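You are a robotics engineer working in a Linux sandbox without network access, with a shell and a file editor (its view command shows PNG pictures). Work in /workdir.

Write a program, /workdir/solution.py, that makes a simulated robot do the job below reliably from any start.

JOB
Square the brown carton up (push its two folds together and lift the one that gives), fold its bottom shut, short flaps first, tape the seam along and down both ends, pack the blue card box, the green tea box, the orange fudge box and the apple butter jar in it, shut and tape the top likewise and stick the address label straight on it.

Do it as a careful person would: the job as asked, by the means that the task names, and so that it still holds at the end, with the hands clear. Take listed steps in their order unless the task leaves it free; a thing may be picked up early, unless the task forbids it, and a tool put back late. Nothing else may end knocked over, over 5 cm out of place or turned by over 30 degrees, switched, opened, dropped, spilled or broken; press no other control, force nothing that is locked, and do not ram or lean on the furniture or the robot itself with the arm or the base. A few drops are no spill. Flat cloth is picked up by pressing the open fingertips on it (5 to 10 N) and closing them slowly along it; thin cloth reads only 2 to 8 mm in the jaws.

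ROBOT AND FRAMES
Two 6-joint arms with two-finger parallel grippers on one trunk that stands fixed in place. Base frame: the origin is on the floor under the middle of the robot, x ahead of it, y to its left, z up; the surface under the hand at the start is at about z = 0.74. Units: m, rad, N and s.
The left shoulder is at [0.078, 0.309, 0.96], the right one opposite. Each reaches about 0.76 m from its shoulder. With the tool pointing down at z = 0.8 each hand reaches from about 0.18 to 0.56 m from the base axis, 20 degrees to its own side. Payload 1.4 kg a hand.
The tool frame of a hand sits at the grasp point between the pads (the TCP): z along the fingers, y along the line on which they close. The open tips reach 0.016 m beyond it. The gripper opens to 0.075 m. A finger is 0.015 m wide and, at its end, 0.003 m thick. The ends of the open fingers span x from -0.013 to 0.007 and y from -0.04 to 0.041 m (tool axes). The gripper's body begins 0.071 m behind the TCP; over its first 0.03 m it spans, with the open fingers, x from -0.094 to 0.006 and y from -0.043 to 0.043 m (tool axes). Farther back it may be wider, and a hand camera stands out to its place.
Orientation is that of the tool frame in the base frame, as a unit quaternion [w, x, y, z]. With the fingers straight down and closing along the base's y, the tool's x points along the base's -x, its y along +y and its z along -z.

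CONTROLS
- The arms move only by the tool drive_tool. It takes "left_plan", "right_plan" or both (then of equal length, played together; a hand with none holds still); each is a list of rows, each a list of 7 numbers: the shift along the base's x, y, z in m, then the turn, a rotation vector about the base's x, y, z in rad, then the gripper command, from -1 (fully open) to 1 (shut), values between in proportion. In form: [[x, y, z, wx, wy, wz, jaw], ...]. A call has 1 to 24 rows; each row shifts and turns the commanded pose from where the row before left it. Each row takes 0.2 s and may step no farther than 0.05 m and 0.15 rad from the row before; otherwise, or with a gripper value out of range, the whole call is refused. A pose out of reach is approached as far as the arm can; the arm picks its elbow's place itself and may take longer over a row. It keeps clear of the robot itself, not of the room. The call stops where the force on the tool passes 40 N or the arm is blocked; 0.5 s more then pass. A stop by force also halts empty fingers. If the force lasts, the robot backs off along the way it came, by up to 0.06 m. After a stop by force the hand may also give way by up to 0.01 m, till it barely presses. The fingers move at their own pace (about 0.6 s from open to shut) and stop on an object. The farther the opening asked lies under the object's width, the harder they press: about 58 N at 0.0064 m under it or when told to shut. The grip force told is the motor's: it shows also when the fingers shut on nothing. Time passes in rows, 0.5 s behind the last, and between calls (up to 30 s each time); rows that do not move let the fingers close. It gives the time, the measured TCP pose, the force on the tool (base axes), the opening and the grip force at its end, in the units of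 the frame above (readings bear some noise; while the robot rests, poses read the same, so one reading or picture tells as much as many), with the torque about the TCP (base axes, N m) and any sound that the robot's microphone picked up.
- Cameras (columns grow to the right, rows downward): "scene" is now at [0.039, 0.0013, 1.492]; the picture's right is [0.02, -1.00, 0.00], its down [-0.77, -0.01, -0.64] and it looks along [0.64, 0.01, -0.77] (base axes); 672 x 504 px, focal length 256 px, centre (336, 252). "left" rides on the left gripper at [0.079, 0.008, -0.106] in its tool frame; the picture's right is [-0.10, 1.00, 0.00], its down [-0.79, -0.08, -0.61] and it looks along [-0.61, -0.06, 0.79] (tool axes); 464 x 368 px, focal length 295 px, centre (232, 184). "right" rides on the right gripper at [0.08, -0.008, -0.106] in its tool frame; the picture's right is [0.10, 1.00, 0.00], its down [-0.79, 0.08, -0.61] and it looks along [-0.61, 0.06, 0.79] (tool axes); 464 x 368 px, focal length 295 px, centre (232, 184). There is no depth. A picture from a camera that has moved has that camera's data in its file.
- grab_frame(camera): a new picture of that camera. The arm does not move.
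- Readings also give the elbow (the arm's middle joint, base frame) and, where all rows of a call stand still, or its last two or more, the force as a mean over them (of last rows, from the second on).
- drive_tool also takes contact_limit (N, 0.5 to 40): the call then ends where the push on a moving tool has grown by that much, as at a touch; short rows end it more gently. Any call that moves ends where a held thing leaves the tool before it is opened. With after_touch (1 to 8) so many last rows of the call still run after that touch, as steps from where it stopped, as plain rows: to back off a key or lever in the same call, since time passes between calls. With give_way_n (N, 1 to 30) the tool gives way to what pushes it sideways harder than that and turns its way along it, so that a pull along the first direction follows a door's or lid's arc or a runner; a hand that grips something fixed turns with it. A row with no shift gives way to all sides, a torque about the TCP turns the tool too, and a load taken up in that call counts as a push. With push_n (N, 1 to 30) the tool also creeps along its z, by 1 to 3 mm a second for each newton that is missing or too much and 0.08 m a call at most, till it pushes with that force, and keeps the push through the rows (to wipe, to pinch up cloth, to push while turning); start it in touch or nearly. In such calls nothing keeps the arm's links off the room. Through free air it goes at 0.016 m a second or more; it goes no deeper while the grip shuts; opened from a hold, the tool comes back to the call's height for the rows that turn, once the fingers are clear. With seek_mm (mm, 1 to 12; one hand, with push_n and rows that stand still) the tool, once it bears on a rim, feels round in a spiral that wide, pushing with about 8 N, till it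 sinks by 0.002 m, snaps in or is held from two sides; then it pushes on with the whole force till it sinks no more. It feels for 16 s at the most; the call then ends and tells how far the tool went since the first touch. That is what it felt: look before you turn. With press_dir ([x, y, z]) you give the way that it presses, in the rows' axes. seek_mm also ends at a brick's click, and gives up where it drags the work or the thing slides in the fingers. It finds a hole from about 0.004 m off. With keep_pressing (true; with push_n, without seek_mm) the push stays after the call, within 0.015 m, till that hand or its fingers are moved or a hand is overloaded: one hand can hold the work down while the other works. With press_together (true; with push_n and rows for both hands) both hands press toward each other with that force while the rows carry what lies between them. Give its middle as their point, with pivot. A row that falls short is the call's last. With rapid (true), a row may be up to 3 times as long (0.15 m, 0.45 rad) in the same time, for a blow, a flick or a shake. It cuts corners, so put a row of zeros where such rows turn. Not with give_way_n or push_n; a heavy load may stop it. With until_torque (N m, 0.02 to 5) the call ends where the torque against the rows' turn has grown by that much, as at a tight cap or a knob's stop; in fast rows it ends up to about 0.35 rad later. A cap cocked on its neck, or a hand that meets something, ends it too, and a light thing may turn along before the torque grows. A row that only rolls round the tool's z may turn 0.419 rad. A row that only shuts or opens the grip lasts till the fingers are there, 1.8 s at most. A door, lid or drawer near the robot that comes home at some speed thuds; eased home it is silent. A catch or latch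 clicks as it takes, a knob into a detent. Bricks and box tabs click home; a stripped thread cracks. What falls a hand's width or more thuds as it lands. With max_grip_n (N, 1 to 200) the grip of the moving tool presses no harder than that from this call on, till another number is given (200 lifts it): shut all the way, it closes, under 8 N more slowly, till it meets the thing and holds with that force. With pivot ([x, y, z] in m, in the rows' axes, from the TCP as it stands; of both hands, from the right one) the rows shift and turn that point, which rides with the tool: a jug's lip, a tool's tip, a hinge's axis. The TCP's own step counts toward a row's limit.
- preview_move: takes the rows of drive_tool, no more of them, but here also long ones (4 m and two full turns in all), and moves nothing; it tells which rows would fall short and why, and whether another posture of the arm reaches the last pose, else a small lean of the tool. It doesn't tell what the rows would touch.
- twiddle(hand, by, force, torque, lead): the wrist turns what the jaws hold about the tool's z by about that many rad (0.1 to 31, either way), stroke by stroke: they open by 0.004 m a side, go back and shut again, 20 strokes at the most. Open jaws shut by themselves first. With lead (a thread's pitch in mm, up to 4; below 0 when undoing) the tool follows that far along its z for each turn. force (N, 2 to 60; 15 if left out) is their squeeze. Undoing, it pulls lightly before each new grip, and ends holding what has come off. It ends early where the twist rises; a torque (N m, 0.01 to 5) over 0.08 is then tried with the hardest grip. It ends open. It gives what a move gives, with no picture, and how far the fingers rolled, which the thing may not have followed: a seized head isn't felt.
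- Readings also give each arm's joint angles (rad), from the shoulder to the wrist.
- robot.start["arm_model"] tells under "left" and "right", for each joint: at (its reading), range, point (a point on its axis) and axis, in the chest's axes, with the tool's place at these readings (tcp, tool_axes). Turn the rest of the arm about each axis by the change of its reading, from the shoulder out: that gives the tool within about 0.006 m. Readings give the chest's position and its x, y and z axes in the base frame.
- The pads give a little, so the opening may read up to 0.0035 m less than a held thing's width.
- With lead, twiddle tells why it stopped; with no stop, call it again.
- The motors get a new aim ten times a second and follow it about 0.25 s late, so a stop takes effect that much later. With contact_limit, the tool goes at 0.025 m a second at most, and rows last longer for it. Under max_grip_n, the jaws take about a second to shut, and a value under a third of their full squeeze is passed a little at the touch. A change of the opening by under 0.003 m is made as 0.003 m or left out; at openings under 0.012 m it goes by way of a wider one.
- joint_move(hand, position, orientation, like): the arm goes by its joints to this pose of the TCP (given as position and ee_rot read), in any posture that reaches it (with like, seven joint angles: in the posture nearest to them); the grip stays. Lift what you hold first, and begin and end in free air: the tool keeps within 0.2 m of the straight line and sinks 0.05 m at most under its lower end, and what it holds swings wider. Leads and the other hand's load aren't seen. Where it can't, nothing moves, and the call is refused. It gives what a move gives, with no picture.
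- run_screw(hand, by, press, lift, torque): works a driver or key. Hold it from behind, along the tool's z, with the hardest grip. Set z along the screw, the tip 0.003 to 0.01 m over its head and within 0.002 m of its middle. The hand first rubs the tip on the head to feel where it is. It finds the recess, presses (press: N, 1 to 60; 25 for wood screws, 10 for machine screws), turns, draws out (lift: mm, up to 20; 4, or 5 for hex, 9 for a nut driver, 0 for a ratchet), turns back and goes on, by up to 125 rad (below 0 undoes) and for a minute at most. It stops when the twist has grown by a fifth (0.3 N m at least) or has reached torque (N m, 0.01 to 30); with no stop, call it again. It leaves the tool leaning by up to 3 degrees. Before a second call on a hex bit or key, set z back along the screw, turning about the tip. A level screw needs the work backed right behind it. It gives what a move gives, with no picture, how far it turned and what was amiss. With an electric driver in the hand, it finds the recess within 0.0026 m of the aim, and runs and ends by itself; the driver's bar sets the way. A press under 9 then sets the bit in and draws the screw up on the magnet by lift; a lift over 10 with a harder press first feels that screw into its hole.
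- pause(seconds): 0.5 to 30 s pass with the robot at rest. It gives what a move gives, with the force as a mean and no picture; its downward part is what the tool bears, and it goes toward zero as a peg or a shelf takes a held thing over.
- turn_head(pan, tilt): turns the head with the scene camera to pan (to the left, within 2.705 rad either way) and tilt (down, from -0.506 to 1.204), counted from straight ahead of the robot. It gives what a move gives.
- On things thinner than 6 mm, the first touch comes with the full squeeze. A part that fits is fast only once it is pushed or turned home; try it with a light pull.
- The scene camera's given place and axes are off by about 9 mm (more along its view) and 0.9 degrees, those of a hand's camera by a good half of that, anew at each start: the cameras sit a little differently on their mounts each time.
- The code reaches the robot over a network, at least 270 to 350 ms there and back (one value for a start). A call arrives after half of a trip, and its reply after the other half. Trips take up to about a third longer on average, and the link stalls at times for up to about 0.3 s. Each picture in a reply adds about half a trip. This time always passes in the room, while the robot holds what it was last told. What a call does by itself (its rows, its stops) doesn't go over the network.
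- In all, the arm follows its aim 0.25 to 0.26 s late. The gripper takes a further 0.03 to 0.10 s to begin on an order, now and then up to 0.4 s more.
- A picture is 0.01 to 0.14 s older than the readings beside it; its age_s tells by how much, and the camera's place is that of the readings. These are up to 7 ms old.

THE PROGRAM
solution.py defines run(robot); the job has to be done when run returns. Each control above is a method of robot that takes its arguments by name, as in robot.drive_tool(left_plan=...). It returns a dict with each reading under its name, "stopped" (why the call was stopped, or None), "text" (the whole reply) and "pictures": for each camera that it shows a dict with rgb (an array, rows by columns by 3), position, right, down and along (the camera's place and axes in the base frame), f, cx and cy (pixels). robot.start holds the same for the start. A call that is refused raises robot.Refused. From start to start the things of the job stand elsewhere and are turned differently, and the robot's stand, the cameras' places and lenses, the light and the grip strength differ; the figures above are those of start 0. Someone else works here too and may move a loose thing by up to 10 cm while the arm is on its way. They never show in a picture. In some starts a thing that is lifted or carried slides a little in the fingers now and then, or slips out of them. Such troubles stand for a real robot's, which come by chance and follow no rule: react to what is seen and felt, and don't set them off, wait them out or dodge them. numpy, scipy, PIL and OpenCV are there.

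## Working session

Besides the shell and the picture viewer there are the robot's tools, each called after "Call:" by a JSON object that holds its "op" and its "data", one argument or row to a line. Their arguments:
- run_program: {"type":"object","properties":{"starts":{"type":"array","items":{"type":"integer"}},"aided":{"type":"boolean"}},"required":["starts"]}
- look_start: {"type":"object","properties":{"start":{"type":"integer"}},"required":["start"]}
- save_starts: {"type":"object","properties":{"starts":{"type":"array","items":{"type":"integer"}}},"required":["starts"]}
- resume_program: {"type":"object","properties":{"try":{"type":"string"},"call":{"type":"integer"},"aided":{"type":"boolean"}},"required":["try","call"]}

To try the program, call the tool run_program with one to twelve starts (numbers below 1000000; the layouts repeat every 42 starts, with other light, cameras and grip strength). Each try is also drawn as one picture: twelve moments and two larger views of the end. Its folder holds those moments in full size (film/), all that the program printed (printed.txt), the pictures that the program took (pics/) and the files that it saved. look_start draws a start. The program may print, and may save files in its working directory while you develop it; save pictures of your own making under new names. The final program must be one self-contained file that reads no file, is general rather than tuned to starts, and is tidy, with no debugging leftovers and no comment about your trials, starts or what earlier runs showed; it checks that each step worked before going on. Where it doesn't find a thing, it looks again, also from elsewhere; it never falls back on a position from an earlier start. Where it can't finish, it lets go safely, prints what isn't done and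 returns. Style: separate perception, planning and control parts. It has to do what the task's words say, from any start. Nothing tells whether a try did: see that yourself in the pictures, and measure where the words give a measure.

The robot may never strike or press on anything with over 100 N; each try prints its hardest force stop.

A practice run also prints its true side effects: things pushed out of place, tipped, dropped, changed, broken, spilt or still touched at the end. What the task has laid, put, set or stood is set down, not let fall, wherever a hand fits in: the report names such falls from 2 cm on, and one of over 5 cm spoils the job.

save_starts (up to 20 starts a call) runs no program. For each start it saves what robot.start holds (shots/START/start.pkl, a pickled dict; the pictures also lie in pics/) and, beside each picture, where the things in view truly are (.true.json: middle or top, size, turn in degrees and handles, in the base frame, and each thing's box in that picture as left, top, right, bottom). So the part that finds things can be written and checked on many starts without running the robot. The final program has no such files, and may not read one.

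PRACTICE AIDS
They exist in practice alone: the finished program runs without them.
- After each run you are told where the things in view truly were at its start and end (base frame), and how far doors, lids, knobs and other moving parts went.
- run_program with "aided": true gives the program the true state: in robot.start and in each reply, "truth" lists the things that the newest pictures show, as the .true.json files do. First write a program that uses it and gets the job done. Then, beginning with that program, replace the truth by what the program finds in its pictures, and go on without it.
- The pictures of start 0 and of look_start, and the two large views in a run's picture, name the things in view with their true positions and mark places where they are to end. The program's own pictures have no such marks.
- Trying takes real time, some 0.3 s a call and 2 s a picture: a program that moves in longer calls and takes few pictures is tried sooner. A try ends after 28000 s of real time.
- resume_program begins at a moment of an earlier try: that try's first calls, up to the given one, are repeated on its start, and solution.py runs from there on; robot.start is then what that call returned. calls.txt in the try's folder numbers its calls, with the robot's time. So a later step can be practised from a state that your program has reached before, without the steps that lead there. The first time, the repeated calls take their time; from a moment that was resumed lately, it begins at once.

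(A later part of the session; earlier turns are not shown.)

```bash
cd /workdir && python - <<'E'
from ed import *
between('65','def plan_passing(','    yaws = good.yaw + good.turns(30)','''def plan_passing(good, scene, surely=False):
    """A place from which the right hand can pack a good, best even if it lands a little off, and the move there."""
    room, carton = scene.room(good), scene.carton
    open_room = scene.room(good, carton)

    def passing(target):
        resting(scene.table, target.points(), 0)
        if room.space(target.points()).min() < 0.025:
            raise Setback(f'there is no place for the {good.name}')
        onward = plan_packing(target, carton, open_room).cost
        landings = [replace(target, x=target.x + 0.005, y=target.y + 0.008, yaw=target.yaw + spin) for spin in (-5, 5)]
        risks = sum(not is_feasible(plan_packing, landing, carton, open_room) for landing in landings)
        if surely and risks:
            raise Setback(f'there is no sure place for the {good.name}')
        return by_either_hand(lambda arm: plan_move(arm, good, target, room)) + Plan(cost=onward + 6 * risks)
''')
between('80','''        try:
            passing = plan_passing(good, self.scene)''','        return self.scene.goods[good.name]','''        if not is_feasible(plan_passing, good, self.scene, True):
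            self.clear(stage(self.scene.table), good)
        self.move(good, *plan_passing(good, self.scene))
''')
sub('80','''        if not is_feasible(plan_passing, good, self.scene, True):
            self.clear(stage(self.scene.table), good)
        self.move(good, *plan_passing(good, self.scene))
''','''        try:
            passing = plan_passing(good, self.scene, surely=True)
        except Setback:
            self.clear(stage(self.scene.table), good)
            passing = plan_passing(good, self.scene)
        self.move(good, *passing)
''')
E
python build.py && cp solution_117.py solution.py; OMP_NUM_THREADS=1 OPENBLAS_NUM_THREADS=1 python t_all2.py 0 18 26 6 9; python - <<'E'
import dv
from core import *
from t_fe import runs
for l in (0,18,26,6,21):
    j=dv.check(runs[l],'square the'); print(l,runs[l],brief(j.scene.table),brief(j.places.upright),brief(j.scene.feeder),stage(j.scene.table)[0,:2]*1000)
    try: print('  at packing',brief(dv.check(runs[l],'pack the green').scene.carton))
    except Exception as e: pass
E
```

```text
0 bL3 | gL2 bL7 p5 gL20 p6 oL4 p3 aL9 p2 5s
18 oL0 gL2 bL4 aL7 | oL1 bL17 p4 gL21 p7 oL17 p4 aL3 p1 6s
26 gL1 aR3 | aL0 gL1 bL15 p6 gL12 p3 oL4 p0 aL1 p1 6s
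6 aR0 bL2 | oL0 gL4 aL12 bL1 p0 gL1 p0 oL0 p0 aL5 p0 6s
9 aR2 | aL1 gR6(l15) bL1 p0 gL1 p1 oL1 p1 aL0 p0 13s
0 106_start84 317 -254 1 465 -110 38 up s90 [0 0 0 0] 737 34 -9 [376.9  75. ]
  at packing 474 -105 39 up s90 [0 0 0 0]
18 115_start312 316 -295 -0 465 -130 38 up s90 [0 0 0 0] 736 53 13 [376.1  75. ]
26 110_start110 320 -302 1 465 -130 38 up s90 [0 0 0 0] 725 83 26 [379.9  75. ]
  at packing 469 -132 39 up s90 [0 0 0 0]
6 115_start342 222 -305 0 435 -210 32 up s90 [0 0 0 0] 493 13 1 [330.  75.]
21 110_start105 175 -200 0 465 -110 38 up s90 [0 0 0 0] 555 135 3 [330.  75.]
  at packing 474 -104 38 up s90 [0 0 0 0]
```

```bash
cd /workdir && OMP_NUM_THREADS=1 OPENBLAS_NUM_THREADS=1 python t_all.py | awk '/FAIL/||$NF+0>8'; python build.py && awk 'length>120' solution.py | wc -l; cp solution.py solution_118.py; md5sum solution.py
```

```text
21 aL0 bL7(l7) | bR7 p0 gR9 p1 oL6 p1 p0 10s
0
0da2608531af139f05c92b53628b2f67  solution.py
```

Call:
{"op": "run_program", "data": {
  "starts": [313,315,357,344,395,354,359,326,327,328,329,330],
  "aided": false
}}

```text
start 313: the program ran to its end; ended at 1994 s after 975 calls; force stops 0; side effects: none; picture: runs/118_start313/film.png
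truly, at the start (base frame, m): brown carton middle [0.449, -0.17, 0.742], turned -87.0 degrees; blue card box middle [0.434, 0.144, 0.75], turned -100.0 degrees; brown carton inside top [0.404, -0.172, 0.823], turned -87.0 degrees; green tea box middle [0.302, 0.18, 0.759], turned 10.0 degrees; orange fudge box middle [0.436, 0.259, 0.755], turned 123.0 degrees; apple butter jar middle [0.615, 0.021, 0.764], turned 136.0 degrees; address label middle [0.565, 0.14, 0.815], turned -90.0 degrees; brown carton left bottom flap middle [0.36, -0.144, 0.748], turned to 0.0 degrees (shut 90.0, open 0.0); brown carton front bottom flap middle [0.358, -0.174, 0.742], turned to 0.0 degrees (shut 90.0, open 0.0); brown carton left wall middle [0.447, -0.14, 0.748], turned to 2.0 degrees (shut 90.0, open 0.0); brown carton back bottom flap middle [0.365, -0.334, 0.751], turned to 0.0 degrees (shut 90.0, open 0.0); brown carton left top flap middle [0.535, -0.136, 0.748], turned to 0.0 degrees (shut 90.0, open 0.0); brown carton front top flap middle [0.54, -0.166, 0.742], turned to 0.0 degrees (shut 90.0, open 0.0); brown carton back wall middle [0.456, -0.329, 0.751], turned to 178.0 degrees (shut 90.0, open 0.0); label feeder middle [0.591, 0.14, 0.777], turned -90.0 degrees; brown carton back top flap middle [0.547, -0.325, 0.751], turned to 0.0 degrees (shut 90.0, open 0.0)
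truly, at the end (base frame, m): brown carton middle [0.528, -0.08, 0.792], turned -51.0 degrees; apple butter jar middle [0.491, -0.106, 0.791], turned -112.0 degrees; address label middle [0.436, -0.137, 0.845], turned -140.0 degrees
truly, parts that move: brown carton left bottom flap turns from 90 (shut) to 0 (open) degrees: 0 at the start, 0 to 113.8 on the way, 89.7 at the end; brown carton front bottom flap turns from 90 (shut) to 0 (open) degrees: 0 at the start, -0.2 to 91.1 on the way, 90 at the end; brown carton left wall turns from 90 (shut) to 0 (open) degrees: 2 at the start, 2 to 135 on the way, 89.1 at the end; brown carton back bottom flap turns from 90 (shut) to 0 (open) degrees: 0 at the start, -2 to 90.3 on the way, 90 at the end; brown carton left top flap turns from 90 (shut) to 0 (open) degrees: 0 at the start, -1.3 to 106.9 on the way, 89.9 at the end; brown carton front top flap turns from 90 (shut) to 0 (open) degrees: 0 at the start, -2.1 to 90.3 on the way, 90.1 at the end; brown carton back wall turns from 90 (shut) to 0 (open) degrees: 178 at the start, 45 to 178 on the way, 90.9 at the end; brown carton back top flap turns from 90 (shut) to 0 (open) degrees: 0 at the start, -1.4 to 90.6 on the way, 90.2 at the end
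Trying to pack the orange fudge box: the orange fudge box is not in the jaws as it should be.
Trying to pack the orange fudge box: stopped in row 3 (left hand): the held thing left the tool; the commanded pose is now the measured one.
Trying to tape the top: stopped in row 20 (right hand): the held thing left the tool; the commanded pose is now the measured one.
Trying to tape the top: the tape gun is out of reach.
The carton is packed, taped and labelled.

start 315: the program ran to its end; ended at 1950 s after 931 calls; force stops 0; side effects: none; picture: runs/118_start315/film.png
truly, at the start (base frame, m): brown carton middle [0.404, -0.132, 0.742], turned -107.0 degrees; blue card box middle [0.222, -0.047, 0.75], turned -12.0 degrees; brown carton inside top [0.361, -0.119, 0.823], turned -107.0 degrees; green tea box middle [0.381, 0.194, 0.759], turned 10.0 degrees; orange fudge box middle [0.394, 0.31, 0.755], turned -46.0 degrees; apple butter jar middle [0.42, 0.087, 0.764], turned -20.0 degrees; address label middle [0.528, 0.133, 0.815], turned -86.0 degrees; brown carton back wall middle [0.358, -0.285, 0.751], turned to 178.0 degrees (shut 90.0, open 0.0); brown carton left wall middle [0.412, -0.103, 0.748], turned to 2.0 degrees (shut 90.0, open 0.0); brown carton back bottom flap middle [0.27, -0.258, 0.751], turned to 0.0 degrees (shut 90.0, open 0.0); brown carton front bottom flap middle [0.316, -0.105, 0.742], turned to 0.0 degrees (shut 90.0, open 0.0); brown carton back top flap middle [0.445, -0.311, 0.751], turned to 0.0 degrees (shut 90.0, open 0.0); brown carton left bottom flap middle [0.329, -0.078, 0.748], turned to 0.0 degrees (shut 90.0, open 0.0); brown carton front top flap middle [0.491, -0.158, 0.742], turned to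 0.0 degrees (shut 90.0, open 0.0); brown carton left top flap middle [0.496, -0.128, 0.748], turned to 0.0 degrees (shut 90.0, open 0.0); label feeder middle [0.554, 0.135, 0.777], turned -86.0 degrees
truly, at the end (base frame, m): brown carton middle [0.532, -0.058, 0.792], turned -54.0 degrees; orange fudge box middle [0.429, -0.115, 0.8], turned 127.0 degrees; apple butter jar middle [0.489, -0.078, 0.791], turned -80.0 degrees; address label middle [0.436, -0.119, 0.845], turned -143.0 degrees; red tape gun middle [0.377, -0.502, 0.769], turned -9.0 degrees
truly, parts that move: brown carton back wall turns from 90 (shut) to 0 (open) degrees: 178 at the start, 45 to 178 on the way, 91.5 at the end; brown carton left wall turns from 90 (shut) to 0 (open) degrees: 2 at the start, 2 to 135 on the way, 88.5 at the end; brown carton back bottom flap turns from 90 (shut) to 0 (open) degrees: 0 at the start, -2.1 to 90.3 on the way, 90 at the end; brown carton front bottom flap turns from 90 (shut) to 0 (open) degrees: 0 at the start, -0.1 to 91.1 on the way, 90 at the end; brown carton back top flap turns from 90 (shut) to 0 (open) degrees: 0 at the start, -1.4 to 90.5 on the way, 90.2 at the end; brown carton left bottom flap turns from 90 (shut) to 0 (open) degrees: 0 at the start, 0 to 114.7 on the way, 89.7 at the end; brown carton front top flap turns from 90 (shut) to 0 (open) degrees: 0 at the start, -2.2 to 90.3 on the way, 90.2 at the end; brown carton left top flap turns from 90 (shut) to 0 (open) degrees: 0 at the start, -2 to 106.8 on the way, 89.9 at the end
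Trying to make room: the apple butter jar is not in the jaws as it should be.
The carton is packed, taped and labelled.

start 357: the program ran to its end; ended at 1288 s after 712 calls; force stops 0; side effects: tape gun on the floor; picture: runs/118_start357/film.png
truly, at the start (base frame, m): brown carton middle [0.404, -0.132, 0.742], turned -107.0 degrees; blue card box middle [0.222, -0.047, 0.75], turned -12.0 degrees; brown carton inside top [0.361, -0.119, 0.823], turned -107.0 degrees; green tea box middle [0.381, 0.194, 0.759], turned 10.0 degrees; orange fudge box middle [0.394, 0.31, 0.755], turned -46.0 degrees; apple butter jar middle [0.42, 0.087, 0.764], turned -20.0 degrees; address label middle [0.528, 0.133, 0.815], turned -86.0 degrees; brown carton left wall middle [0.412, -0.103, 0.748], turned to 2.0 degrees (shut 90.0, open 0.0); brown carton front bottom flap middle [0.316, -0.105, 0.742], turned to 0.0 degrees (shut 90.0, open 0.0); brown carton left bottom flap middle [0.329, -0.078, 0.748], turned to 0.0 degrees (shut 90.0, open 0.0); brown carton back wall middle [0.358, -0.285, 0.751], turned to 178.0 degrees (shut 90.0, open 0.0); brown carton back bottom flap middle [0.27, -0.258, 0.751], turned to 0.0 degrees (shut 90.0, open 0.0); brown carton front top flap middle [0.491, -0.158, 0.742], turned to 0.0 degrees (shut 90.0, open 0.0); brown carton left top flap middle [0.496, -0.128, 0.748], turned to 0.0 degrees (shut 90.0, open 0.0); brown carton back top flap middle [0.445, -0.311, 0.751], turned to 0.0 degrees (shut 90.0, open 0.0); label feeder middle [0.554, 0.135, 0.777], turned -86.0 degrees
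truly, at the end (base frame, m): brown carton middle [0.385, -0.175, 0.871], turned -49.0 degrees; blue card box middle [0.252, 0.2, 0.75], turned 78.0 degrees; brown carton inside top [0.447, -0.122, 0.916], turned -49.0 degrees; green tea box middle [0.381, 0.194, 0.759], turned 10.0 degrees; orange fudge box middle [0.394, 0.31, 0.755], turned -46.0 degrees; apple butter jar middle [0.311, 0.083, 0.764], turned -21.0 degrees; address label middle [0.528, 0.133, 0.815], turned -86.0 degrees
truly, parts that move: brown carton left wall turns from 90 (shut) to 0 (open) degrees: 2 at the start, 2 to 135 on the way, 88.5 at the end; brown carton front bottom flap turns from 90 (shut) to 0 (open) degrees: 0 at the start, -0.1 to 91.1 on the way, 90.2 at the end; brown carton left bottom flap turns from 90 (shut) to 0 (open) degrees: 0 at the start, 0 to 113.6 on the way, 89.9 at the end; brown carton back wall turns from 90 (shut) to 0 (open) degrees: 178 at the start, 45 to 178 on the way, 91.5 at the end; brown carton back bottom flap turns from 90 (shut) to 0 (open) degrees: 0 at the start, -2.1 to 90.3 on the way, 90.2 at the end; brown carton front top flap turns from 90 (shut) to 0 (open) degrees: 0 at the start, -2.3 to 1.8 on the way, 0.1 at the end; brown carton left top flap turns from 90 (shut) to 0 (open) degrees: 0 at the start, 0 to 0 on the way, 0 at the end; brown carton back top flap turns from 90 (shut) to 0 (open) degrees: 0 at the start, -0.8 to 2.9 on the way, 0.8 at the end
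Trying to square the carton: the carton is not square.
Trying to tape the bottom: stopped in row 18 (right hand): the held thing left the tool; the commanded pose is now the measured one.
Trying to tape the bottom: the tape gun seems to have been moved.
Trying to tape the bottom: the tape gun seems to have been moved.
Trying to tape the bottom: the tape gun is not to be seen.
Trying to tape the bottom: the tape gun is not to be seen.
Trying to tape the bottom: the tape gun is not to be seen.
Trying to tape the bottom: the tape gun is not to be seen.
Trying to tape the bottom: the tape gun is not to be seen.
Trying to tape the bottom: the tape gun is not to be seen.
Trying to tape the bottom: the tape gun is not to be seen.
Trying to tape the bottom: the tape gun is not to be seen.
Trying to tape the bottom: the tape gun is not to be seen.
Not done: tape the bottom; lay it on its side; stand it upright; pack the blue card box; pack the green tea box; pack the orange fudge box; pack the apple butter jar; fold the top shut; tape the top; stick the label on; put the tape gun back.

start 344: the program ran to its end; ended at 2098 s after 1008 calls; force stops 0; side effects: none; picture: runs/118_start344/film.png
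truly, at the start (base frame, m): blue card box middle [0.356, 0.027, 0.75], turned -87.0 degrees; brown carton inside top [0.335, -0.193, 0.823], turned -96.0 degrees; green tea box middle [0.272, 0.02, 0.759], turned 81.0 degrees; orange fudge box middle [0.424, 0.211, 0.755], turned 86.0 degrees; apple butter jar middle [0.453, 0.021, 0.764], turned -160.0 degrees; address label middle [0.564, 0.093, 0.815], turned -69.0 degrees; brown carton left bottom flap middle [0.295, -0.159, 0.748], turned to 0.0 degrees (shut 90.0, open 0.0); brown carton front bottom flap middle [0.288, -0.188, 0.742], turned to 0.0 degrees (shut 90.0, open 0.0); brown carton left wall middle [0.382, -0.168, 0.748], turned to 2.0 degrees (shut 90.0, open 0.0); brown carton back bottom flap middle [0.271, -0.347, 0.751], turned to 0.0 degrees (shut 90.0, open 0.0); brown carton back wall middle [0.361, -0.357, 0.751], turned to 178.0 degrees (shut 90.0, open 0.0); brown carton left top flap middle [0.469, -0.178, 0.748], turned to 0.0 degrees (shut 90.0, open 0.0); brown carton front top flap middle [0.47, -0.208, 0.742], turned to 0.0 degrees (shut 90.0, open 0.0); brown carton back top flap middle [0.452, -0.367, 0.751], turned to 0.0 degrees (shut 90.0, open 0.0)
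truly, at the end (base frame, m): apple butter jar middle [0.504, -0.126, 0.791], turned -15.0 degrees; address label middle [0.446, -0.155, 0.845], turned -145.0 degrees
truly, parts that move: brown carton left bottom flap turns from 90 (shut) to 0 (open) degrees: 0 at the start, 0 to 114 on the way, 89.7 at the end; brown carton front bottom flap turns from 90 (shut) to 0 (open) degrees: 0 at the start, -0.1 to 91 on the way, 90 at the end; brown carton left wall turns from 90 (shut) to 0 (open) degrees: 2 at the start, 2 to 135 on the way, 88.4 at the end; brown carton back bottom flap turns from 90 (shut) to 0 (open) degrees: 0 at the start, -2 to 90.3 on the way, 90 at the end; brown carton back wall turns from 90 (shut) to 0 (open) degrees: 178 at the start, 45 to 178 on the way, 91.6 at the end; brown carton left top flap turns from 90 (shut) to 0 (open) degrees: 0 at the start, -2.2 to 106.6 on the way, 89.9 at the end; brown carton front top flap turns from 90 (shut) to 0 (open) degrees: 0 at the start, -3 to 90.3 on the way, 90.2 at the end; brown carton back top flap turns from 90 (shut) to 0 (open) degrees: 0 at the start, -1.5 to 90.4 on the way, 90.2 at the end
Trying to square the carton: the carton is not square.
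The carton is packed, taped and labelled.

start 395: the program ran to its end; ended at 1951 s after 970 calls; force stops 0; side effects: none; picture: runs/118_start395/film.png
truly, at the start (base frame, m): brown carton middle [0.307, -0.047, 0.742], turned -78.0 degrees; blue card box middle [0.371, 0.151, 0.75], turned -139.0 degrees; brown carton inside top [0.264, -0.057, 0.823], turned -78.0 degrees; green tea box middle [0.259, 0.286, 0.759], turned 43.0 degrees; orange fudge box middle [0.418, 0.27, 0.755], turned 51.0 degrees; apple butter jar middle [0.521, 0.251, 0.764], turned 12.0 degrees; address label middle [0.485, 0.134, 0.815], turned -100.0 degrees; brown carton left bottom flap middle [0.216, -0.036, 0.748], turned to 0.0 degrees (shut 90.0, open 0.0); brown carton left wall middle [0.301, -0.018, 0.748], turned to 2.0 degrees (shut 90.0, open 0.0); brown carton front bottom flap middle [0.218, -0.066, 0.742], turned to 0.0 degrees (shut 90.0, open 0.0); label feeder middle [0.51, 0.13, 0.777], turned -100.0 degrees; brown carton left top flap middle [0.387, 0.0, 0.748], turned to 0.0 degrees (shut 90.0, open 0.0); brown carton front top flap middle [0.397, -0.028, 0.742], turned to 0.0 degrees (shut 90.0, open 0.0); brown carton back bottom flap middle [0.251, -0.223, 0.751], turned to 0.0 degrees (shut 90.0, open 0.0); brown carton back wall middle [0.34, -0.204, 0.751], turned to 178.0 degrees (shut 90.0, open 0.0); brown carton back top flap middle [0.43, -0.185, 0.751], turned to 0.0 degrees (shut 90.0, open 0.0)
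truly, at the end (base frame, m): apple butter jar middle [0.482, -0.084, 0.791], turned 170.0 degrees; address label middle [0.424, -0.115, 0.845], turned -141.0 degrees
truly, parts that move: brown carton left bottom flap turns from 90 (shut) to 0 (open) degrees: 0 at the start, 0 to 113.5 on the way, 89.7 at the end; brown carton left wall turns from 90 (shut) to 0 (open) degrees: 2 at the start, 2 to 135 on the way, 89.5 at the end; brown carton front bottom flap turns from 90 (shut) to 0 (open) degrees: 0 at the start, -0.1 to 90.9 on the way, 90 at the end; brown carton left top flap turns from 90 (shut) to 0 (open) degrees: 0 at the start, -2.5 to 106.8 on the way, 89.9 at the end; brown carton front top flap turns from 90 (shut) to 0 (open) degrees: 0 at the start, -3.6 to 90.3 on the way, 90.2 at the end; brown carton back bottom flap turns from 90 (shut) to 0 (open) degrees: 0 at the start, -2 to 90.3 on the way, 90 at the end; brown carton back wall turns from 90 (shut) to 0 (open) degrees: 178 at the start, 45 to 178 on the way, 90.5 at the end; brown carton back top flap turns from 90 (shut) to 0 (open) degrees: 0 at the start, -1.3 to 90.7 on the way, 90.2 at the end
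Trying to tape the bottom: the right arm fell short.
The carton is packed, taped and labelled.

start 354: the program ran to its end; ended at 1991 s after 974 calls; force stops 0; side effects: none; picture: runs/118_start354/film.png
truly, at the start (base frame, m): blue card box middle [0.403, -0.101, 0.75], turned -143.0 degrees; brown carton inside top [0.479, -0.297, 0.823], turned -85.0 degrees; green tea box middle [0.541, 0.015, 0.759], turned -171.0 degrees; orange fudge box middle [0.422, 0.094, 0.755], turned 84.0 degrees; apple butter jar middle [0.614, -0.107, 0.764], turned 155.0 degrees; address label middle [0.708, 0.046, 0.815], turned -76.0 degrees; brown carton left bottom flap middle [0.433, -0.27, 0.748], turned to 0.0 degrees (shut 90.0, open 0.0); brown carton front bottom flap middle [0.432, -0.301, 0.742], turned to 0.0 degrees (shut 90.0, open 0.0); brown carton left wall middle [0.52, -0.263, 0.748], turned to 2.0 degrees (shut 90.0, open 0.0); brown carton back bottom flap middle [0.446, -0.46, 0.751], turned to 0.0 degrees (shut 90.0, open 0.0); brown carton left top flap middle [0.607, -0.255, 0.748], turned to 0.0 degrees (shut 90.0, open 0.0); brown carton back wall middle [0.537, -0.452, 0.751], turned to 178.0 degrees (shut 90.0, open 0.0); brown carton front top flap middle [0.614, -0.285, 0.742], turned to 0.0 degrees (shut 90.0, open 0.0); brown carton back top flap middle [0.628, -0.444, 0.751], turned to 0.0 degrees (shut 90.0, open 0.0)
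truly, at the end (base frame, m): apple butter jar middle [0.469, -0.097, 0.791], turned -46.0 degrees; address label middle [0.463, -0.091, 0.845], turned -143.0 degrees
truly, parts that move: brown carton left bottom flap turns from 90 (shut) to 0 (open) degrees: 0 at the start, 0 to 112.6 on the way, 89.7 at the end; brown carton front bottom flap turns from 90 (shut) to 0 (open) degrees: 0 at the start, -1.9 to 90.5 on the way, 90 at the end; brown carton left wall turns from 90 (shut) to 0 (open) degrees: 2 at the start, 2 to 135 on the way, 90.8 at the end; brown carton back bottom flap turns from 90 (shut) to 0 (open) degrees: 0 at the start, -3.3 to 90.3 on the way, 90 at the end; brown carton left top flap turns from 90 (shut) to 0 (open) degrees: 0 at the start, -1.9 to 106.7 on the way, 89.9 at the end; brown carton back wall turns from 90 (shut) to 0 (open) degrees: 178 at the start, 45 to 178 on the way, 89.2 at the end; brown carton front top flap turns from 90 (shut) to 0 (open) degrees: 0 at the start, -2.1 to 90.3 on the way, 90.2 at the end; brown carton back top flap turns from 90 (shut) to 0 (open) degrees: 0 at the start, -1.5 to 91.1 on the way, 90.1 at the end
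The carton is packed, taped and labelled.

start 359: the program ran to its end; ended at 1933 s after 991 calls; force stops 0; side effects: none; picture: runs/118_start359/film.png
truly, at the start (base frame, m): blue card box middle [0.364, -0.064, 0.75], turned -167.0 degrees; brown carton inside top [0.321, -0.268, 0.823], turned -91.0 degrees; green tea box middle [0.389, 0.038, 0.759], turned 4.0 degrees; orange fudge box middle [0.564, -0.061, 0.755], turned 156.0 degrees; apple butter jar middle [0.358, 0.206, 0.764], turned 31.0 degrees; address label middle [0.523, 0.061, 0.815], turned -58.0 degrees; brown carton left wall middle [0.366, -0.239, 0.748], turned to 2.0 degrees (shut 90.0, open 0.0); brown carton left bottom flap middle [0.278, -0.238, 0.748], turned to 0.0 degrees (shut 90.0, open 0.0); brown carton front bottom flap middle [0.274, -0.268, 0.742], turned to 0.0 degrees (shut 90.0, open 0.0); brown carton left top flap middle [0.453, -0.24, 0.748], turned to 0.0 degrees (shut 90.0, open 0.0); brown carton front top flap middle [0.457, -0.27, 0.742], turned to 0.0 degrees (shut 90.0, open 0.0); brown carton back wall middle [0.364, -0.429, 0.751], turned to 178.0 degrees (shut 90.0, open 0.0); brown carton back bottom flap middle [0.272, -0.428, 0.751], turned to 0.0 degrees (shut 90.0, open 0.0); brown carton back top flap middle [0.455, -0.43, 0.751], turned to 0.0 degrees (shut 90.0, open 0.0); leaflet middle [0.759, -0.32, 0.873], turned -90.0 degrees; label feeder middle [0.545, 0.075, 0.777], turned -58.0 degrees
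truly, at the end (base frame, m): apple butter jar middle [0.491, -0.122, 0.791], turned -24.0 degrees; address label middle [0.442, -0.163, 0.845], turned -146.0 degrees
truly, parts that move: brown carton left wall turns from 90 (shut) to 0 (open) degrees: 2 at the start, 2 to 135 on the way, 88.7 at the end; brown carton left bottom flap turns from 90 (shut) to 0 (open) degrees: 0 at the start, 0 to 114 on the way, 89.7 at the end; brown carton front bottom flap turns from 90 (shut) to 0 (open) degrees: 0 at the start, -0.1 to 90.9 on the way, 90 at the end; brown carton left top flap turns from 90 (shut) to 0 (open) degrees: 0 at the start, -2.4 to 106.8 on the way, 89.9 at the end; brown carton front top flap turns from 90 (shut) to 0 (open) degrees: 0 at the start, -2.5 to 90.3 on the way, 90.2 at the end; brown carton back wall turns from 90 (shut) to 0 (open) degrees: 178 at the start, 45 to 178 on the way, 91.3 at the end; brown carton back bottom flap turns from 90 (shut) to 0 (open) degrees: 0 at the start, -2.5 to 90.3 on the way, 90 at the end; brown carton back top flap turns from 90 (shut) to 0 (open) degrees: 0 at the start, -1.4 to 90.4 on the way, 90.2 at the end
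Trying to make room: the orange fudge box seems to have been moved.
Trying to fold the bottom shut: the right hand met something.
Trying to pack the blue card box: the blue card box is not in the jaws as it should be.
The carton is packed, taped and labelled.

start 326: the program ran to its end; ended at 1914 s after 935 calls; force stops 0; side effects: none; picture: runs/118_start326/film.png
truly, at the start (base frame, m): brown carton middle [0.401, -0.181, 0.742], turned -66.0 degrees; blue card box middle [0.362, -0.006, 0.75], turned 18.0 degrees; brown carton inside top [0.361, -0.199, 0.823], turned -66.0 degrees; green tea box middle [0.409, 0.138, 0.759], turned 170.0 degrees; orange fudge box middle [0.543, 0.221, 0.755], turned -158.0 degrees; apple butter jar middle [0.588, 0.018, 0.764], turned 121.0 degrees; address label middle [0.69, 0.046, 0.815], turned -111.0 degrees; brown carton left bottom flap middle [0.309, -0.189, 0.748], turned to 0.0 degrees (shut 90.0, open 0.0); brown carton front bottom flap middle [0.318, -0.218, 0.742], turned to 0.0 degrees (shut 90.0, open 0.0); brown carton left wall middle [0.389, -0.154, 0.748], turned to 2.0 degrees (shut 90.0, open 0.0); brown carton back bottom flap middle [0.382, -0.365, 0.751], turned to 0.0 degrees (shut 90.0, open 0.0); brown carton left top flap middle [0.469, -0.119, 0.748], turned to 0.0 degrees (shut 90.0, open 0.0); brown carton back wall middle [0.466, -0.328, 0.751], turned to 178.0 degrees (shut 90.0, open 0.0); brown carton front top flap middle [0.485, -0.145, 0.742], turned to 0.0 degrees (shut 90.0, open 0.0); brown carton back top flap middle [0.549, -0.291, 0.751], turned to 0.0 degrees (shut 90.0, open 0.0); red tape gun middle [0.517, -0.564, 0.769], turned 35.0 degrees
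truly, at the end (base frame, m): brown carton middle [0.525, -0.064, 0.792], turned -53.0 degrees; apple butter jar middle [0.486, -0.082, 0.791], turned -98.0 degrees; address label middle [0.43, -0.123, 0.845], turned -143.0 degrees
truly, parts that move: brown carton left bottom flap turns from 90 (shut) to 0 (open) degrees: 0 at the start, 0 to 116.4 on the way, 89.7 at the end; brown carton front bottom flap turns from 90 (shut) to 0 (open) degrees: 0 at the start, -1.4 to 91.1 on the way, 90 at the end; brown carton left wall turns from 90 (shut) to 0 (open) degrees: 2 at the start, 2 to 135 on the way, 88.5 at the end; brown carton back bottom flap turns from 90 (shut) to 0 (open) degrees: 0 at the start, -2 to 90.3 on the way, 90 at the end; brown carton left top flap turns from 90 (shut) to 0 (open) degrees: 0 at the start, -1.7 to 106.9 on the way, 89.9 at the end; brown carton back wall turns from 90 (shut) to 0 (open) degrees: 178 at the start, 45 to 178 on the way, 91.5 at the end; brown carton front top flap turns from 90 (shut) to 0 (open) degrees: 0 at the start, -2.3 to 90.3 on the way, 90.2 at the end; brown carton back top flap turns from 90 (shut) to 0 (open) degrees: 0 at the start, -1.4 to 90.7 on the way, 90.2 at the end
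Trying to make room: the apple butter jar seems to have been moved.
Trying to make room: the apple butter jar is not in the jaws as it should be.
The carton is packed, taped and labelled.

start 327: the program ran to its end; ended at 1782 s after 905 calls; force stops 0; side effects: none; picture: runs/118_start327/film.png
truly, at the start (base frame, m): brown carton middle [0.354, -0.166, 0.742], turned -87.0 degrees; blue card box middle [0.306, 0.072, 0.75], turned -5.0 degrees; brown carton inside top [0.31, -0.169, 0.823], turned -87.0 degrees; green tea box middle [0.337, 0.204, 0.759], turned 34.0 degrees; orange fudge box middle [0.543, -0.01, 0.755], turned -173.0 degrees; apple butter jar middle [0.41, 0.017, 0.764], turned -83.0 degrees; address label middle [0.471, 0.181, 0.815], turned -62.0 degrees; brown carton left bottom flap middle [0.265, -0.141, 0.748], turned to 0.0 degrees (shut 90.0, open 0.0); brown carton left wall middle [0.352, -0.136, 0.748], turned to 2.0 degrees (shut 90.0, open 0.0); brown carton front bottom flap middle [0.263, -0.172, 0.742], turned to 0.0 degrees (shut 90.0, open 0.0); label feeder middle [0.494, 0.193, 0.777], turned -62.0 degrees; brown carton left top flap middle [0.44, -0.131, 0.748], turned to 0.0 degrees (shut 90.0, open 0.0); brown carton front top flap middle [0.445, -0.161, 0.742], turned to 0.0 degrees (shut 90.0, open 0.0); brown carton back bottom flap middle [0.273, -0.331, 0.751], turned to 0.0 degrees (shut 90.0, open 0.0); brown carton back wall middle [0.364, -0.326, 0.751], turned to 178.0 degrees (shut 90.0, open 0.0); brown carton back top flap middle [0.455, -0.32, 0.751], turned to 0.0 degrees (shut 90.0, open 0.0)
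truly, at the end (base frame, m): apple butter jar middle [0.488, -0.1, 0.791], turned -180.0 degrees; address label middle [0.437, -0.139, 0.845], turned -143.0 degrees
truly, parts that move: brown carton left bottom flap turns from 90 (shut) to 0 (open) degrees: 0 at the start, 0 to 113.4 on the way, 89.7 at the end; brown carton left wall turns from 90 (shut) to 0 (open) degrees: 2 at the start, 2 to 135 on the way, 89.2 at the end; brown carton front bottom flap turns from 90 (shut) to 0 (open) degrees: 0 at the start, -0.2 to 91 on the way, 90 at the end; brown carton left top flap turns from 90 (shut) to 0 (open) degrees: 0 at the start, -2.1 to 106.7 on the way, 89.9 at the end; brown carton front top flap turns from 90 (shut) to 0 (open) degrees: 0 at the start, -2.1 to 90.3 on the way, 90.2 at the end; brown carton back bottom flap turns from 90 (shut) to 0 (open) degrees: 0 at the start, -2 to 90.3 on the way, 90 at the end; brown carton back wall turns from 90 (shut) to 0 (open) degrees: 178 at the start, 45 to 178 on the way, 90.8 at the end; brown carton back top flap turns from 90 (shut) to 0 (open) degrees: 0 at the start, -1.5 to 90.6 on the way, 90.2 at the end
Trying to pack the orange fudge box: the orange fudge box seems to have been moved.
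The carton is packed, taped and labelled.

start 328: the program ran to its end; ended at 1871 s after 907 calls; force stops 0; side effects: none; picture: runs/118_start328/film.png
truly, at the start (base frame, m): brown carton middle [0.401, -0.118, 0.742], turned -74.0 degrees; blue card box middle [0.315, 0.079, 0.75], turned -180.0 degrees; brown carton inside top [0.358, -0.13, 0.823], turned -74.0 degrees; green tea box middle [0.367, 0.178, 0.759], turned 150.0 degrees; orange fudge box middle [0.503, 0.196, 0.755], turned -178.0 degrees; apple butter jar middle [0.461, 0.069, 0.764], turned 171.0 degrees; address label middle [0.563, 0.089, 0.815], turned -97.0 degrees; brown carton left bottom flap middle [0.309, -0.114, 0.748], turned to 0.0 degrees (shut 90.0, open 0.0); brown carton front bottom flap middle [0.314, -0.144, 0.742], turned to 0.0 degrees (shut 90.0, open 0.0); brown carton left wall middle [0.393, -0.089, 0.748], turned to 2.0 degrees (shut 90.0, open 0.0); brown carton left top flap middle [0.476, -0.064, 0.748], turned to 0.0 degrees (shut 90.0, open 0.0); brown carton back bottom flap middle [0.359, -0.297, 0.751], turned to 0.0 degrees (shut 90.0, open 0.0); brown carton front top flap middle [0.489, -0.092, 0.742], turned to 0.0 degrees (shut 90.0, open 0.0); brown carton back wall middle [0.446, -0.271, 0.751], turned to 178.0 degrees (shut 90.0, open 0.0); brown carton back top flap middle [0.534, -0.245, 0.751], turned to 0.0 degrees (shut 90.0, open 0.0); label feeder middle [0.588, 0.085, 0.777], turned -97.0 degrees
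truly, at the end (base frame, m): apple butter jar middle [0.488, -0.092, 0.791], turned 66.0 degrees; address label middle [0.439, -0.134, 0.845], turned -141.0 degrees
truly, parts that move: brown carton left bottom flap turns from 90 (shut) to 0 (open) degrees: 0 at the start, 0 to 114.3 on the way, 89.7 at the end; brown carton front bottom flap turns from 90 (shut) to 0 (open) degrees: 0 at the start, -0.2 to 91.1 on the way, 90 at the end; brown carton left wall turns from 90 (shut) to 0 (open) degrees: 2 at the start, 2 to 135 on the way, 89.2 at the end; brown carton left top flap turns from 90 (shut) to 0 (open) degrees: 0 at the start, -1.7 to 106.7 on the way, 89.9 at the end; brown carton back bottom flap turns from 90 (shut) to 0 (open) degrees: 0 at the start, -3 to 90.3 on the way, 90 at the end; brown carton front top flap turns from 90 (shut) to 0 (open) degrees: 0 at the start, -2.7 to 90.3 on the way, 90.2 at the end; brown carton back wall turns from 90 (shut) to 0 (open) degrees: 178 at the start, 45 to 178 on the way, 90.8 at the end; brown carton back top flap turns from 90 (shut) to 0 (open) degrees: 0 at the start, -1.5 to 90.8 on the way, 90.2 at the end
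Trying to pack the orange fudge box: the orange fudge box seems to have been moved.
Trying to pack the orange fudge box: stopped in row 4 (left hand): the held thing left the tool; the commanded pose is now the measured one.
Trying to pack the orange fudge box: the orange fudge box seems to have been moved.
The carton is packed, taped and labelled.

start 329: the program ran to its end; ended at 1853 s after 928 calls; force stops 0; side effects: none; picture: runs/118_start329/film.png
truly, at the start (base frame, m): brown carton middle [0.37, -0.07, 0.742], turned -90.0 degrees; blue card box middle [0.268, 0.15, 0.75], turned 66.0 degrees; brown carton inside top [0.325, -0.07, 0.823], turned -90.0 degrees; green tea box middle [0.238, 0.272, 0.759], turned -148.0 degrees; orange fudge box middle [0.371, 0.321, 0.755], turned -33.0 degrees; apple butter jar middle [0.44, 0.076, 0.764], turned -91.0 degrees; address label middle [0.515, 0.19, 0.815], turned -90.0 degrees; brown carton left wall middle [0.37, -0.04, 0.748], turned to 2.0 degrees (shut 90.0, open 0.0); brown carton left bottom flap middle [0.283, -0.04, 0.748], turned to 0.0 degrees (shut 90.0, open 0.0); brown carton front bottom flap middle [0.279, -0.07, 0.742], turned to 0.0 degrees (shut 90.0, open 0.0); brown carton left top flap middle [0.457, -0.04, 0.748], turned to 0.0 degrees (shut 90.0, open 0.0); brown carton front top flap middle [0.461, -0.07, 0.742], turned to 0.0 degrees (shut 90.0, open 0.0); brown carton back wall middle [0.37, -0.23, 0.751], turned to 178.0 degrees (shut 90.0, open 0.0); brown carton back bottom flap middle [0.279, -0.23, 0.751], turned to 0.0 degrees (shut 90.0, open 0.0); label feeder middle [0.541, 0.19, 0.777], turned -90.0 degrees; brown carton back top flap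 middle [0.461, -0.23, 0.751], turned to 0.0 degrees (shut 90.0, open 0.0)
truly, at the end (base frame, m): brown carton middle [0.529, -0.05, 0.792], turned -52.0 degrees; apple butter jar middle [0.493, -0.074, 0.791], turned 79.0 degrees; address label middle [0.438, -0.112, 0.845], turned -140.0 degrees; red tape gun middle [0.382, -0.486, 0.769], turned 10.0 degrees
truly, parts that move: brown carton left wall turns from 90 (shut) to 0 (open) degrees: 2 at the start, 2 to 135 on the way, 88.7 at the end; brown carton left bottom flap turns from 90 (shut) to 0 (open) degrees: 0 at the start, 0 to 113 on the way, 89.7 at the end; brown carton front bottom flap turns from 90 (shut) to 0 (open) degrees: 0 at the start, -0.2 to 91.1 on the way, 90 at the end; brown carton left top flap turns from 90 (shut) to 0 (open) degrees: 0 at the start, -1.7 to 106.9 on the way, 89.9 at the end; brown carton front top flap turns from 90 (shut) to 0 (open) degrees: 0 at the start, -2.4 to 90.3 on the way, 90.2 at the end; brown carton back wall turns from 90 (shut) to 0 (open) degrees: 178 at the start, 45 to 178 on the way, 91.3 at the end; brown carton back bottom flap turns from 90 (shut) to 0 (open) degrees: 0 at the start, -2 to 90.3 on the way, 90 at the end; brown carton back top flap turns from 90 (shut) to 0 (open) degrees: 0 at the start, -1.5 to 90.6 on the way, 90.2 at the end
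Trying to pack the orange fudge box: stopped in row 4 (right hand): the held thing left the tool; the commanded pose is now the measured one.
The carton is packed, taped and labelled.

start 330: the program ran to its end; ended at 1887 s after 926 calls; force stops 0; side effects: none; picture: runs/118_start330/film.png
truly, at the start (base frame, m): blue card box middle [0.393, -0.004, 0.75], turned -173.0 degrees; brown carton inside top [0.273, -0.2, 0.823], turned -72.0 degrees; green tea box middle [0.301, 0.277, 0.759], turned 173.0 degrees; orange fudge box middle [0.407, 0.176, 0.755], turned 103.0 degrees; apple butter jar middle [0.403, 0.087, 0.764], turned 162.0 degrees; address label middle [0.525, 0.151, 0.815], turned -112.0 degrees; brown carton back wall middle [0.364, -0.339, 0.751], turned to 178.0 degrees (shut 90.0, open 0.0); brown carton back top flap middle [0.451, -0.311, 0.751], turned to 0.0 degrees (shut 90.0, open 0.0); brown carton left wall middle [0.306, -0.158, 0.748], turned to 2.0 degrees (shut 90.0, open 0.0); brown carton front top flap middle [0.402, -0.158, 0.742], turned to 0.0 degrees (shut 90.0, open 0.0); brown carton left top flap middle [0.389, -0.131, 0.748], turned to 0.0 degrees (shut 90.0, open 0.0); brown carton back bottom flap middle [0.277, -0.367, 0.751], turned to 0.0 degrees (shut 90.0, open 0.0); brown carton front bottom flap middle [0.228, -0.215, 0.742], turned to 0.0 degrees (shut 90.0, open 0.0); brown carton left bottom flap middle [0.223, -0.185, 0.748], turned to 0.0 degrees (shut 90.0, open 0.0); leaflet middle [0.634, -0.194, 0.873], turned -88.0 degrees; red tape gun middle [0.404, -0.566, 0.769], turned 29.0 degrees
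truly, at the end (base frame, m): brown carton middle [0.515, -0.056, 0.792], turned -54.0 degrees; orange fudge box middle [0.413, -0.111, 0.8], turned -55.0 degrees; apple butter jar middle [0.474, -0.078, 0.791], turned 69.0 degrees; address label middle [0.42, -0.11, 0.845], turned -141.0 degrees; red tape gun middle [0.405, -0.564, 0.769], turned 27.0 degrees
truly, parts that move: brown carton back wall turns from 90 (shut) to 0 (open) degrees: 178 at the start, 45 to 178 on the way, 90.4 at the end; brown carton back top flap turns from 90 (shut) to 0 (open) degrees: 0 at the start, -1.5 to 90.9 on the way, 90.2 at the end; brown carton left wall turns from 90 (shut) to 0 (open) degrees: 2 at the start, 2 to 135 on the way, 89.6 at the end; brown carton front top flap turns from 90 (shut) to 0 (open) degrees: 0 at the start, -2.1 to 90.3 on the way, 90.2 at the end; brown carton left top flap turns from 90 (shut) to 0 (open) degrees: 0 at the start, -1.9 to 106.7 on the way, 89.9 at the end; brown carton back bottom flap turns from 90 (shut) to 0 (open) degrees: 0 at the start, -2 to 90.3 on the way, 90 at the end; brown carton front bottom flap turns from 90 (shut) to 0 (open) degrees: 0 at the start, 0 to 90.9 on the way, 90 at the end; brown carton left bottom flap turns from 90 (shut) to 0 (open) degrees: 0 at the start, 0 to 114.5 on the way, 89.7 at the end
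Trying to make room: a finger has landed on the blue card box.
The carton is packed, taped and labelled.
```

```bash
cd /workdir && rm -rf src_118 && cp -r src src_118; python - <<'E'
import cv2,numpy as np,glob,os
fs=sorted(glob.glob('runs/118_start357/pics/*_scene.png'),key=lambda f:int(os.path.basename(f).split('_')[0]))
ns=[int(os.path.basename(f).split('_')[0]) for f in fs]; print([n for n in ns if n>400])
E
```

```text
[450, 453, 471, 474, 515, 516, 518, 527, 532, 597, 598, 600, 602, 604, 605, 607, 609, 612, 617, 618, 620, 622, 624, 625, 627, 629, 632, 637, 638, 640, 642, 644, 645, 647, 649, 652, 670, 671, 673, 675, 679, 680, 682, 684, 688, 689, 691, 693, 697, 698, 700, 702, 706, 707, 709, 711, 715, 716, 718, 720, 724, 725, 727, 729, 733, 734, 736, 738, 742, 743, 745, 747]
```

View /workdir/runs/118_start357/film.png

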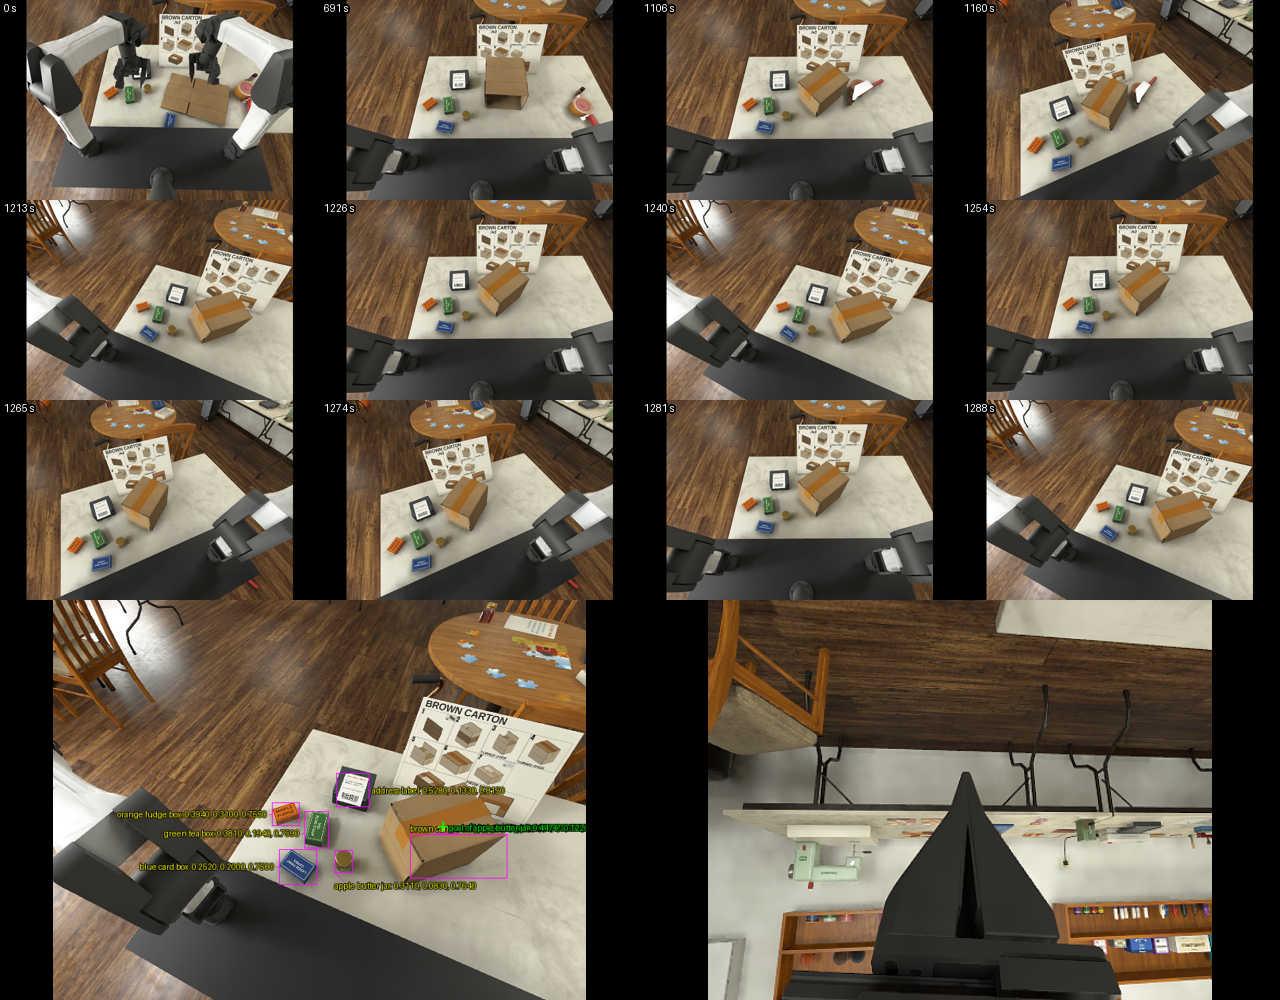

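```bash
cd /workdir && python - <<'E'
import cv2,numpy as np
ims=[]
for n in ['597','612','632','652']:
    im=cv2.resize(cv2.imread(f'runs/118_start357/pics/{n}_scene.png')[140:350,340:620],None,fx=2.2,fy=2.2,interpolation=cv2.INTER_CUBIC); cv2.putText(im,n,(3,15),0,.5,(0,0,255),1); ims.append(im)
cv2.imwrite('v/a.png',np.vstack([np.hstack(ims[i:i+2]) for i in range(0,4,2)]))
E
sed -n 340,385p src/60_scripts.py; grep -n "Gun\b\|\.gun" src/[4-8]*.py | grep -v "^src/80\|^src/65" | cut -c1-170; sed -n 560,590p runs/118_start357/calls.txt | awk '{printf "%s:%d%s ", $1,$2,substr($4,1,1)}'; sed -n '/^class Frame/,/^class Box/p' src/10_geometry.py
```

```text
GUN_GRASP = Frame(V(-0.187, 0.0325, Gun.MIDDLE - 0.004), tilted(8, 0, 180))
GUN_GAP = 0.062


def in_hand(thing, grasp):
    """Points of a thing in the frame of the tool that has it by the given grasp."""
    return grasp.local(thing.frame.local(thing.points(0.06)))


def grasping(arm, frame, grasp, gap, *rises):
    """The tool at a grasp of the thing with the given frame, raised by each of the heights."""
    return Path(arm, grasp.origin, grasp.axes, gap, spot=NIL).within(frame).shifted(np.outer(rises, UP))


def plan_gun_lift(gun, room):
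    """Take the gun by its handle, as it is held for taping."""
    grasp = Frame(GUN_GRASP.origin[None, None], GUN_GRASP.axes)
    held = in_hand(gun, GUN_GRASP)
    return choose([0], (room.touching(*gun.boxes()[1:]), grasping(RIGHT, gun.frame, grasp, GUN_GAP, 0.09, 0)),
                  (room, replace(grasping(RIGHT, gun.frame, grasp, 0, 0.02, 0.1), held=held)))


def plan_gun_slide(gun, target, room):
    """Slide the gun along the table by its handle."""
    roll, lean = choices((0, 180), (10, 22, 35))
    grasp = Frame(GUN_GRASP.origin + vectors(-0.03 * (roll == 0), 0, 0), tilted(lean, 0, roll))
    frames = gun.toward(target, np.linspace(0, 1, 9))
    return (choose((lean / 30) ** 2,
                   (room.touching(*gun.boxes()[1:]), grasping(RIGHT, gun.frame, grasp, GUN_GAP, 0.09, 0)),
                   (room, grasping(RIGHT, frames, grasp, 0, 0.002)),
                   (room, grasping(RIGHT, target.frame, grasp, GUN_GAP, 0, 0.09)))
            + sweep(room, frames.place(gun.frame.local(gun.points(0.03))[:, None])[:, 1:]))


def plan_gun_pull(gun, room):
    """Reach over the handle of a gun that is too far off and draw it nearer."""
    lean, askew = choices((20, 30, 40, 50), (0, -15, 15))
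    handle = gun.handle().at(0.03, 0, 0)
    side = -np.sign(gun.frame.local(RIGHT.root)[1])
    turn = Rz(heading(handle - RIGHT.root) + askew) @ tilted(lean)
    across = side * (0.012 + sind(lean) / cosd(lean) * V(-0.01, 0.024, 0.024, 0.024, -0.01)
                     + V(0.014, 0.014, -0.05, -0.038, -0.038))
    path = Path(RIGHT, handle + gun.frame.along(0, across, V(0.045, -0.008, -0.008, -0.008, 0.045)), turn)
    return choose((lean / 30) ** 2 + (askew / 20) ** 2, (room.touching(*gun.boxes()), path[:, :2]), (room, path[:, 2:]))


src/40_perception.py:183:                return thing.recentred(guess.yaw) if isinstance(thing, Gun) else thing
src/40_perception.py:252:        yaws, offsets = range(-90, 91, 15), [Gun.ROLL, Gun(0, 0, 0).handle().origin * (1, 1, 0)]
src/40_perception.py:260:    taken = [box for other in (scene.gun, *scene.goods.values()) if other and other.name != thing.name
src/60_scripts.py:340:GUN_GRASP = Frame(V(-0.187, 0.0325, Gun.MIDDLE - 0.004), tilted(8, 0, 180))
src/60_scripts.py:391:    held = in_hand(Gun(0, 0, 0), grasp)
src/60_scripts.py:399:                          grasp.local(Gun.MIDDLE * UP), held).within(rim)
src/75_eye.py:77:        scene.gun = self.thing(Gun(0, 0, 0), view)
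src/75_eye.py:113:        gun = find_held_gun(self.view(), before, HeldGun(self.driver.pose(RIGHT), GUN_GRASP))
560:1098g 561:1098g 562:1100t 563:1100g 564:1103t 565:1103g 566:1105t 567:1106g 568:1106g 569:1108t 570:1108g 571:1111t 572:1111g 573:1116d 574:1118t 575:1118g 576:1119d 577:1120d 578:1122d 579:1127d 580:1127g 581:1128g 582:1130t 583:1130g 584:1132t 585:1132g 586:1135t 587:1135g 588:1136g 589:1137t 590:1138g class Frame:
    """An origin and three axes, or a stack of them."""
    origin: np.ndarray
    axes: np.ndarray

    @staticmethod
    def level(x, y, yaw, z=TABLE_Z):
        return Frame(vectors(x, y, z), Rz(yaw))

    def at(self, x, y, z):
        return self.place(vectors(x, y, z))

    def along(self, x, y, z):
        return turned(self.axes, vectors(x, y, z))

    def place(self, points):
        return self.origin + turned(self.axes, points)

    def local(self, points):
        return (points - self.origin) @ self.axes

    def child(self, offset, turn=np.eye(3)):
        return Frame(self.place(offset), self.axes @ turn)

    def box(self, low, high):
        return Box(self.place(np.add(low, high) / 2), self.axes, np.abs(np.subtract(high, low)) / 2)


BASE = Frame(NIL, np.eye(3))
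CORNERS = np.array(list(itertools.product((-1, 1), repeat=3)), float)


@dataclass
class Box(Frame):
```

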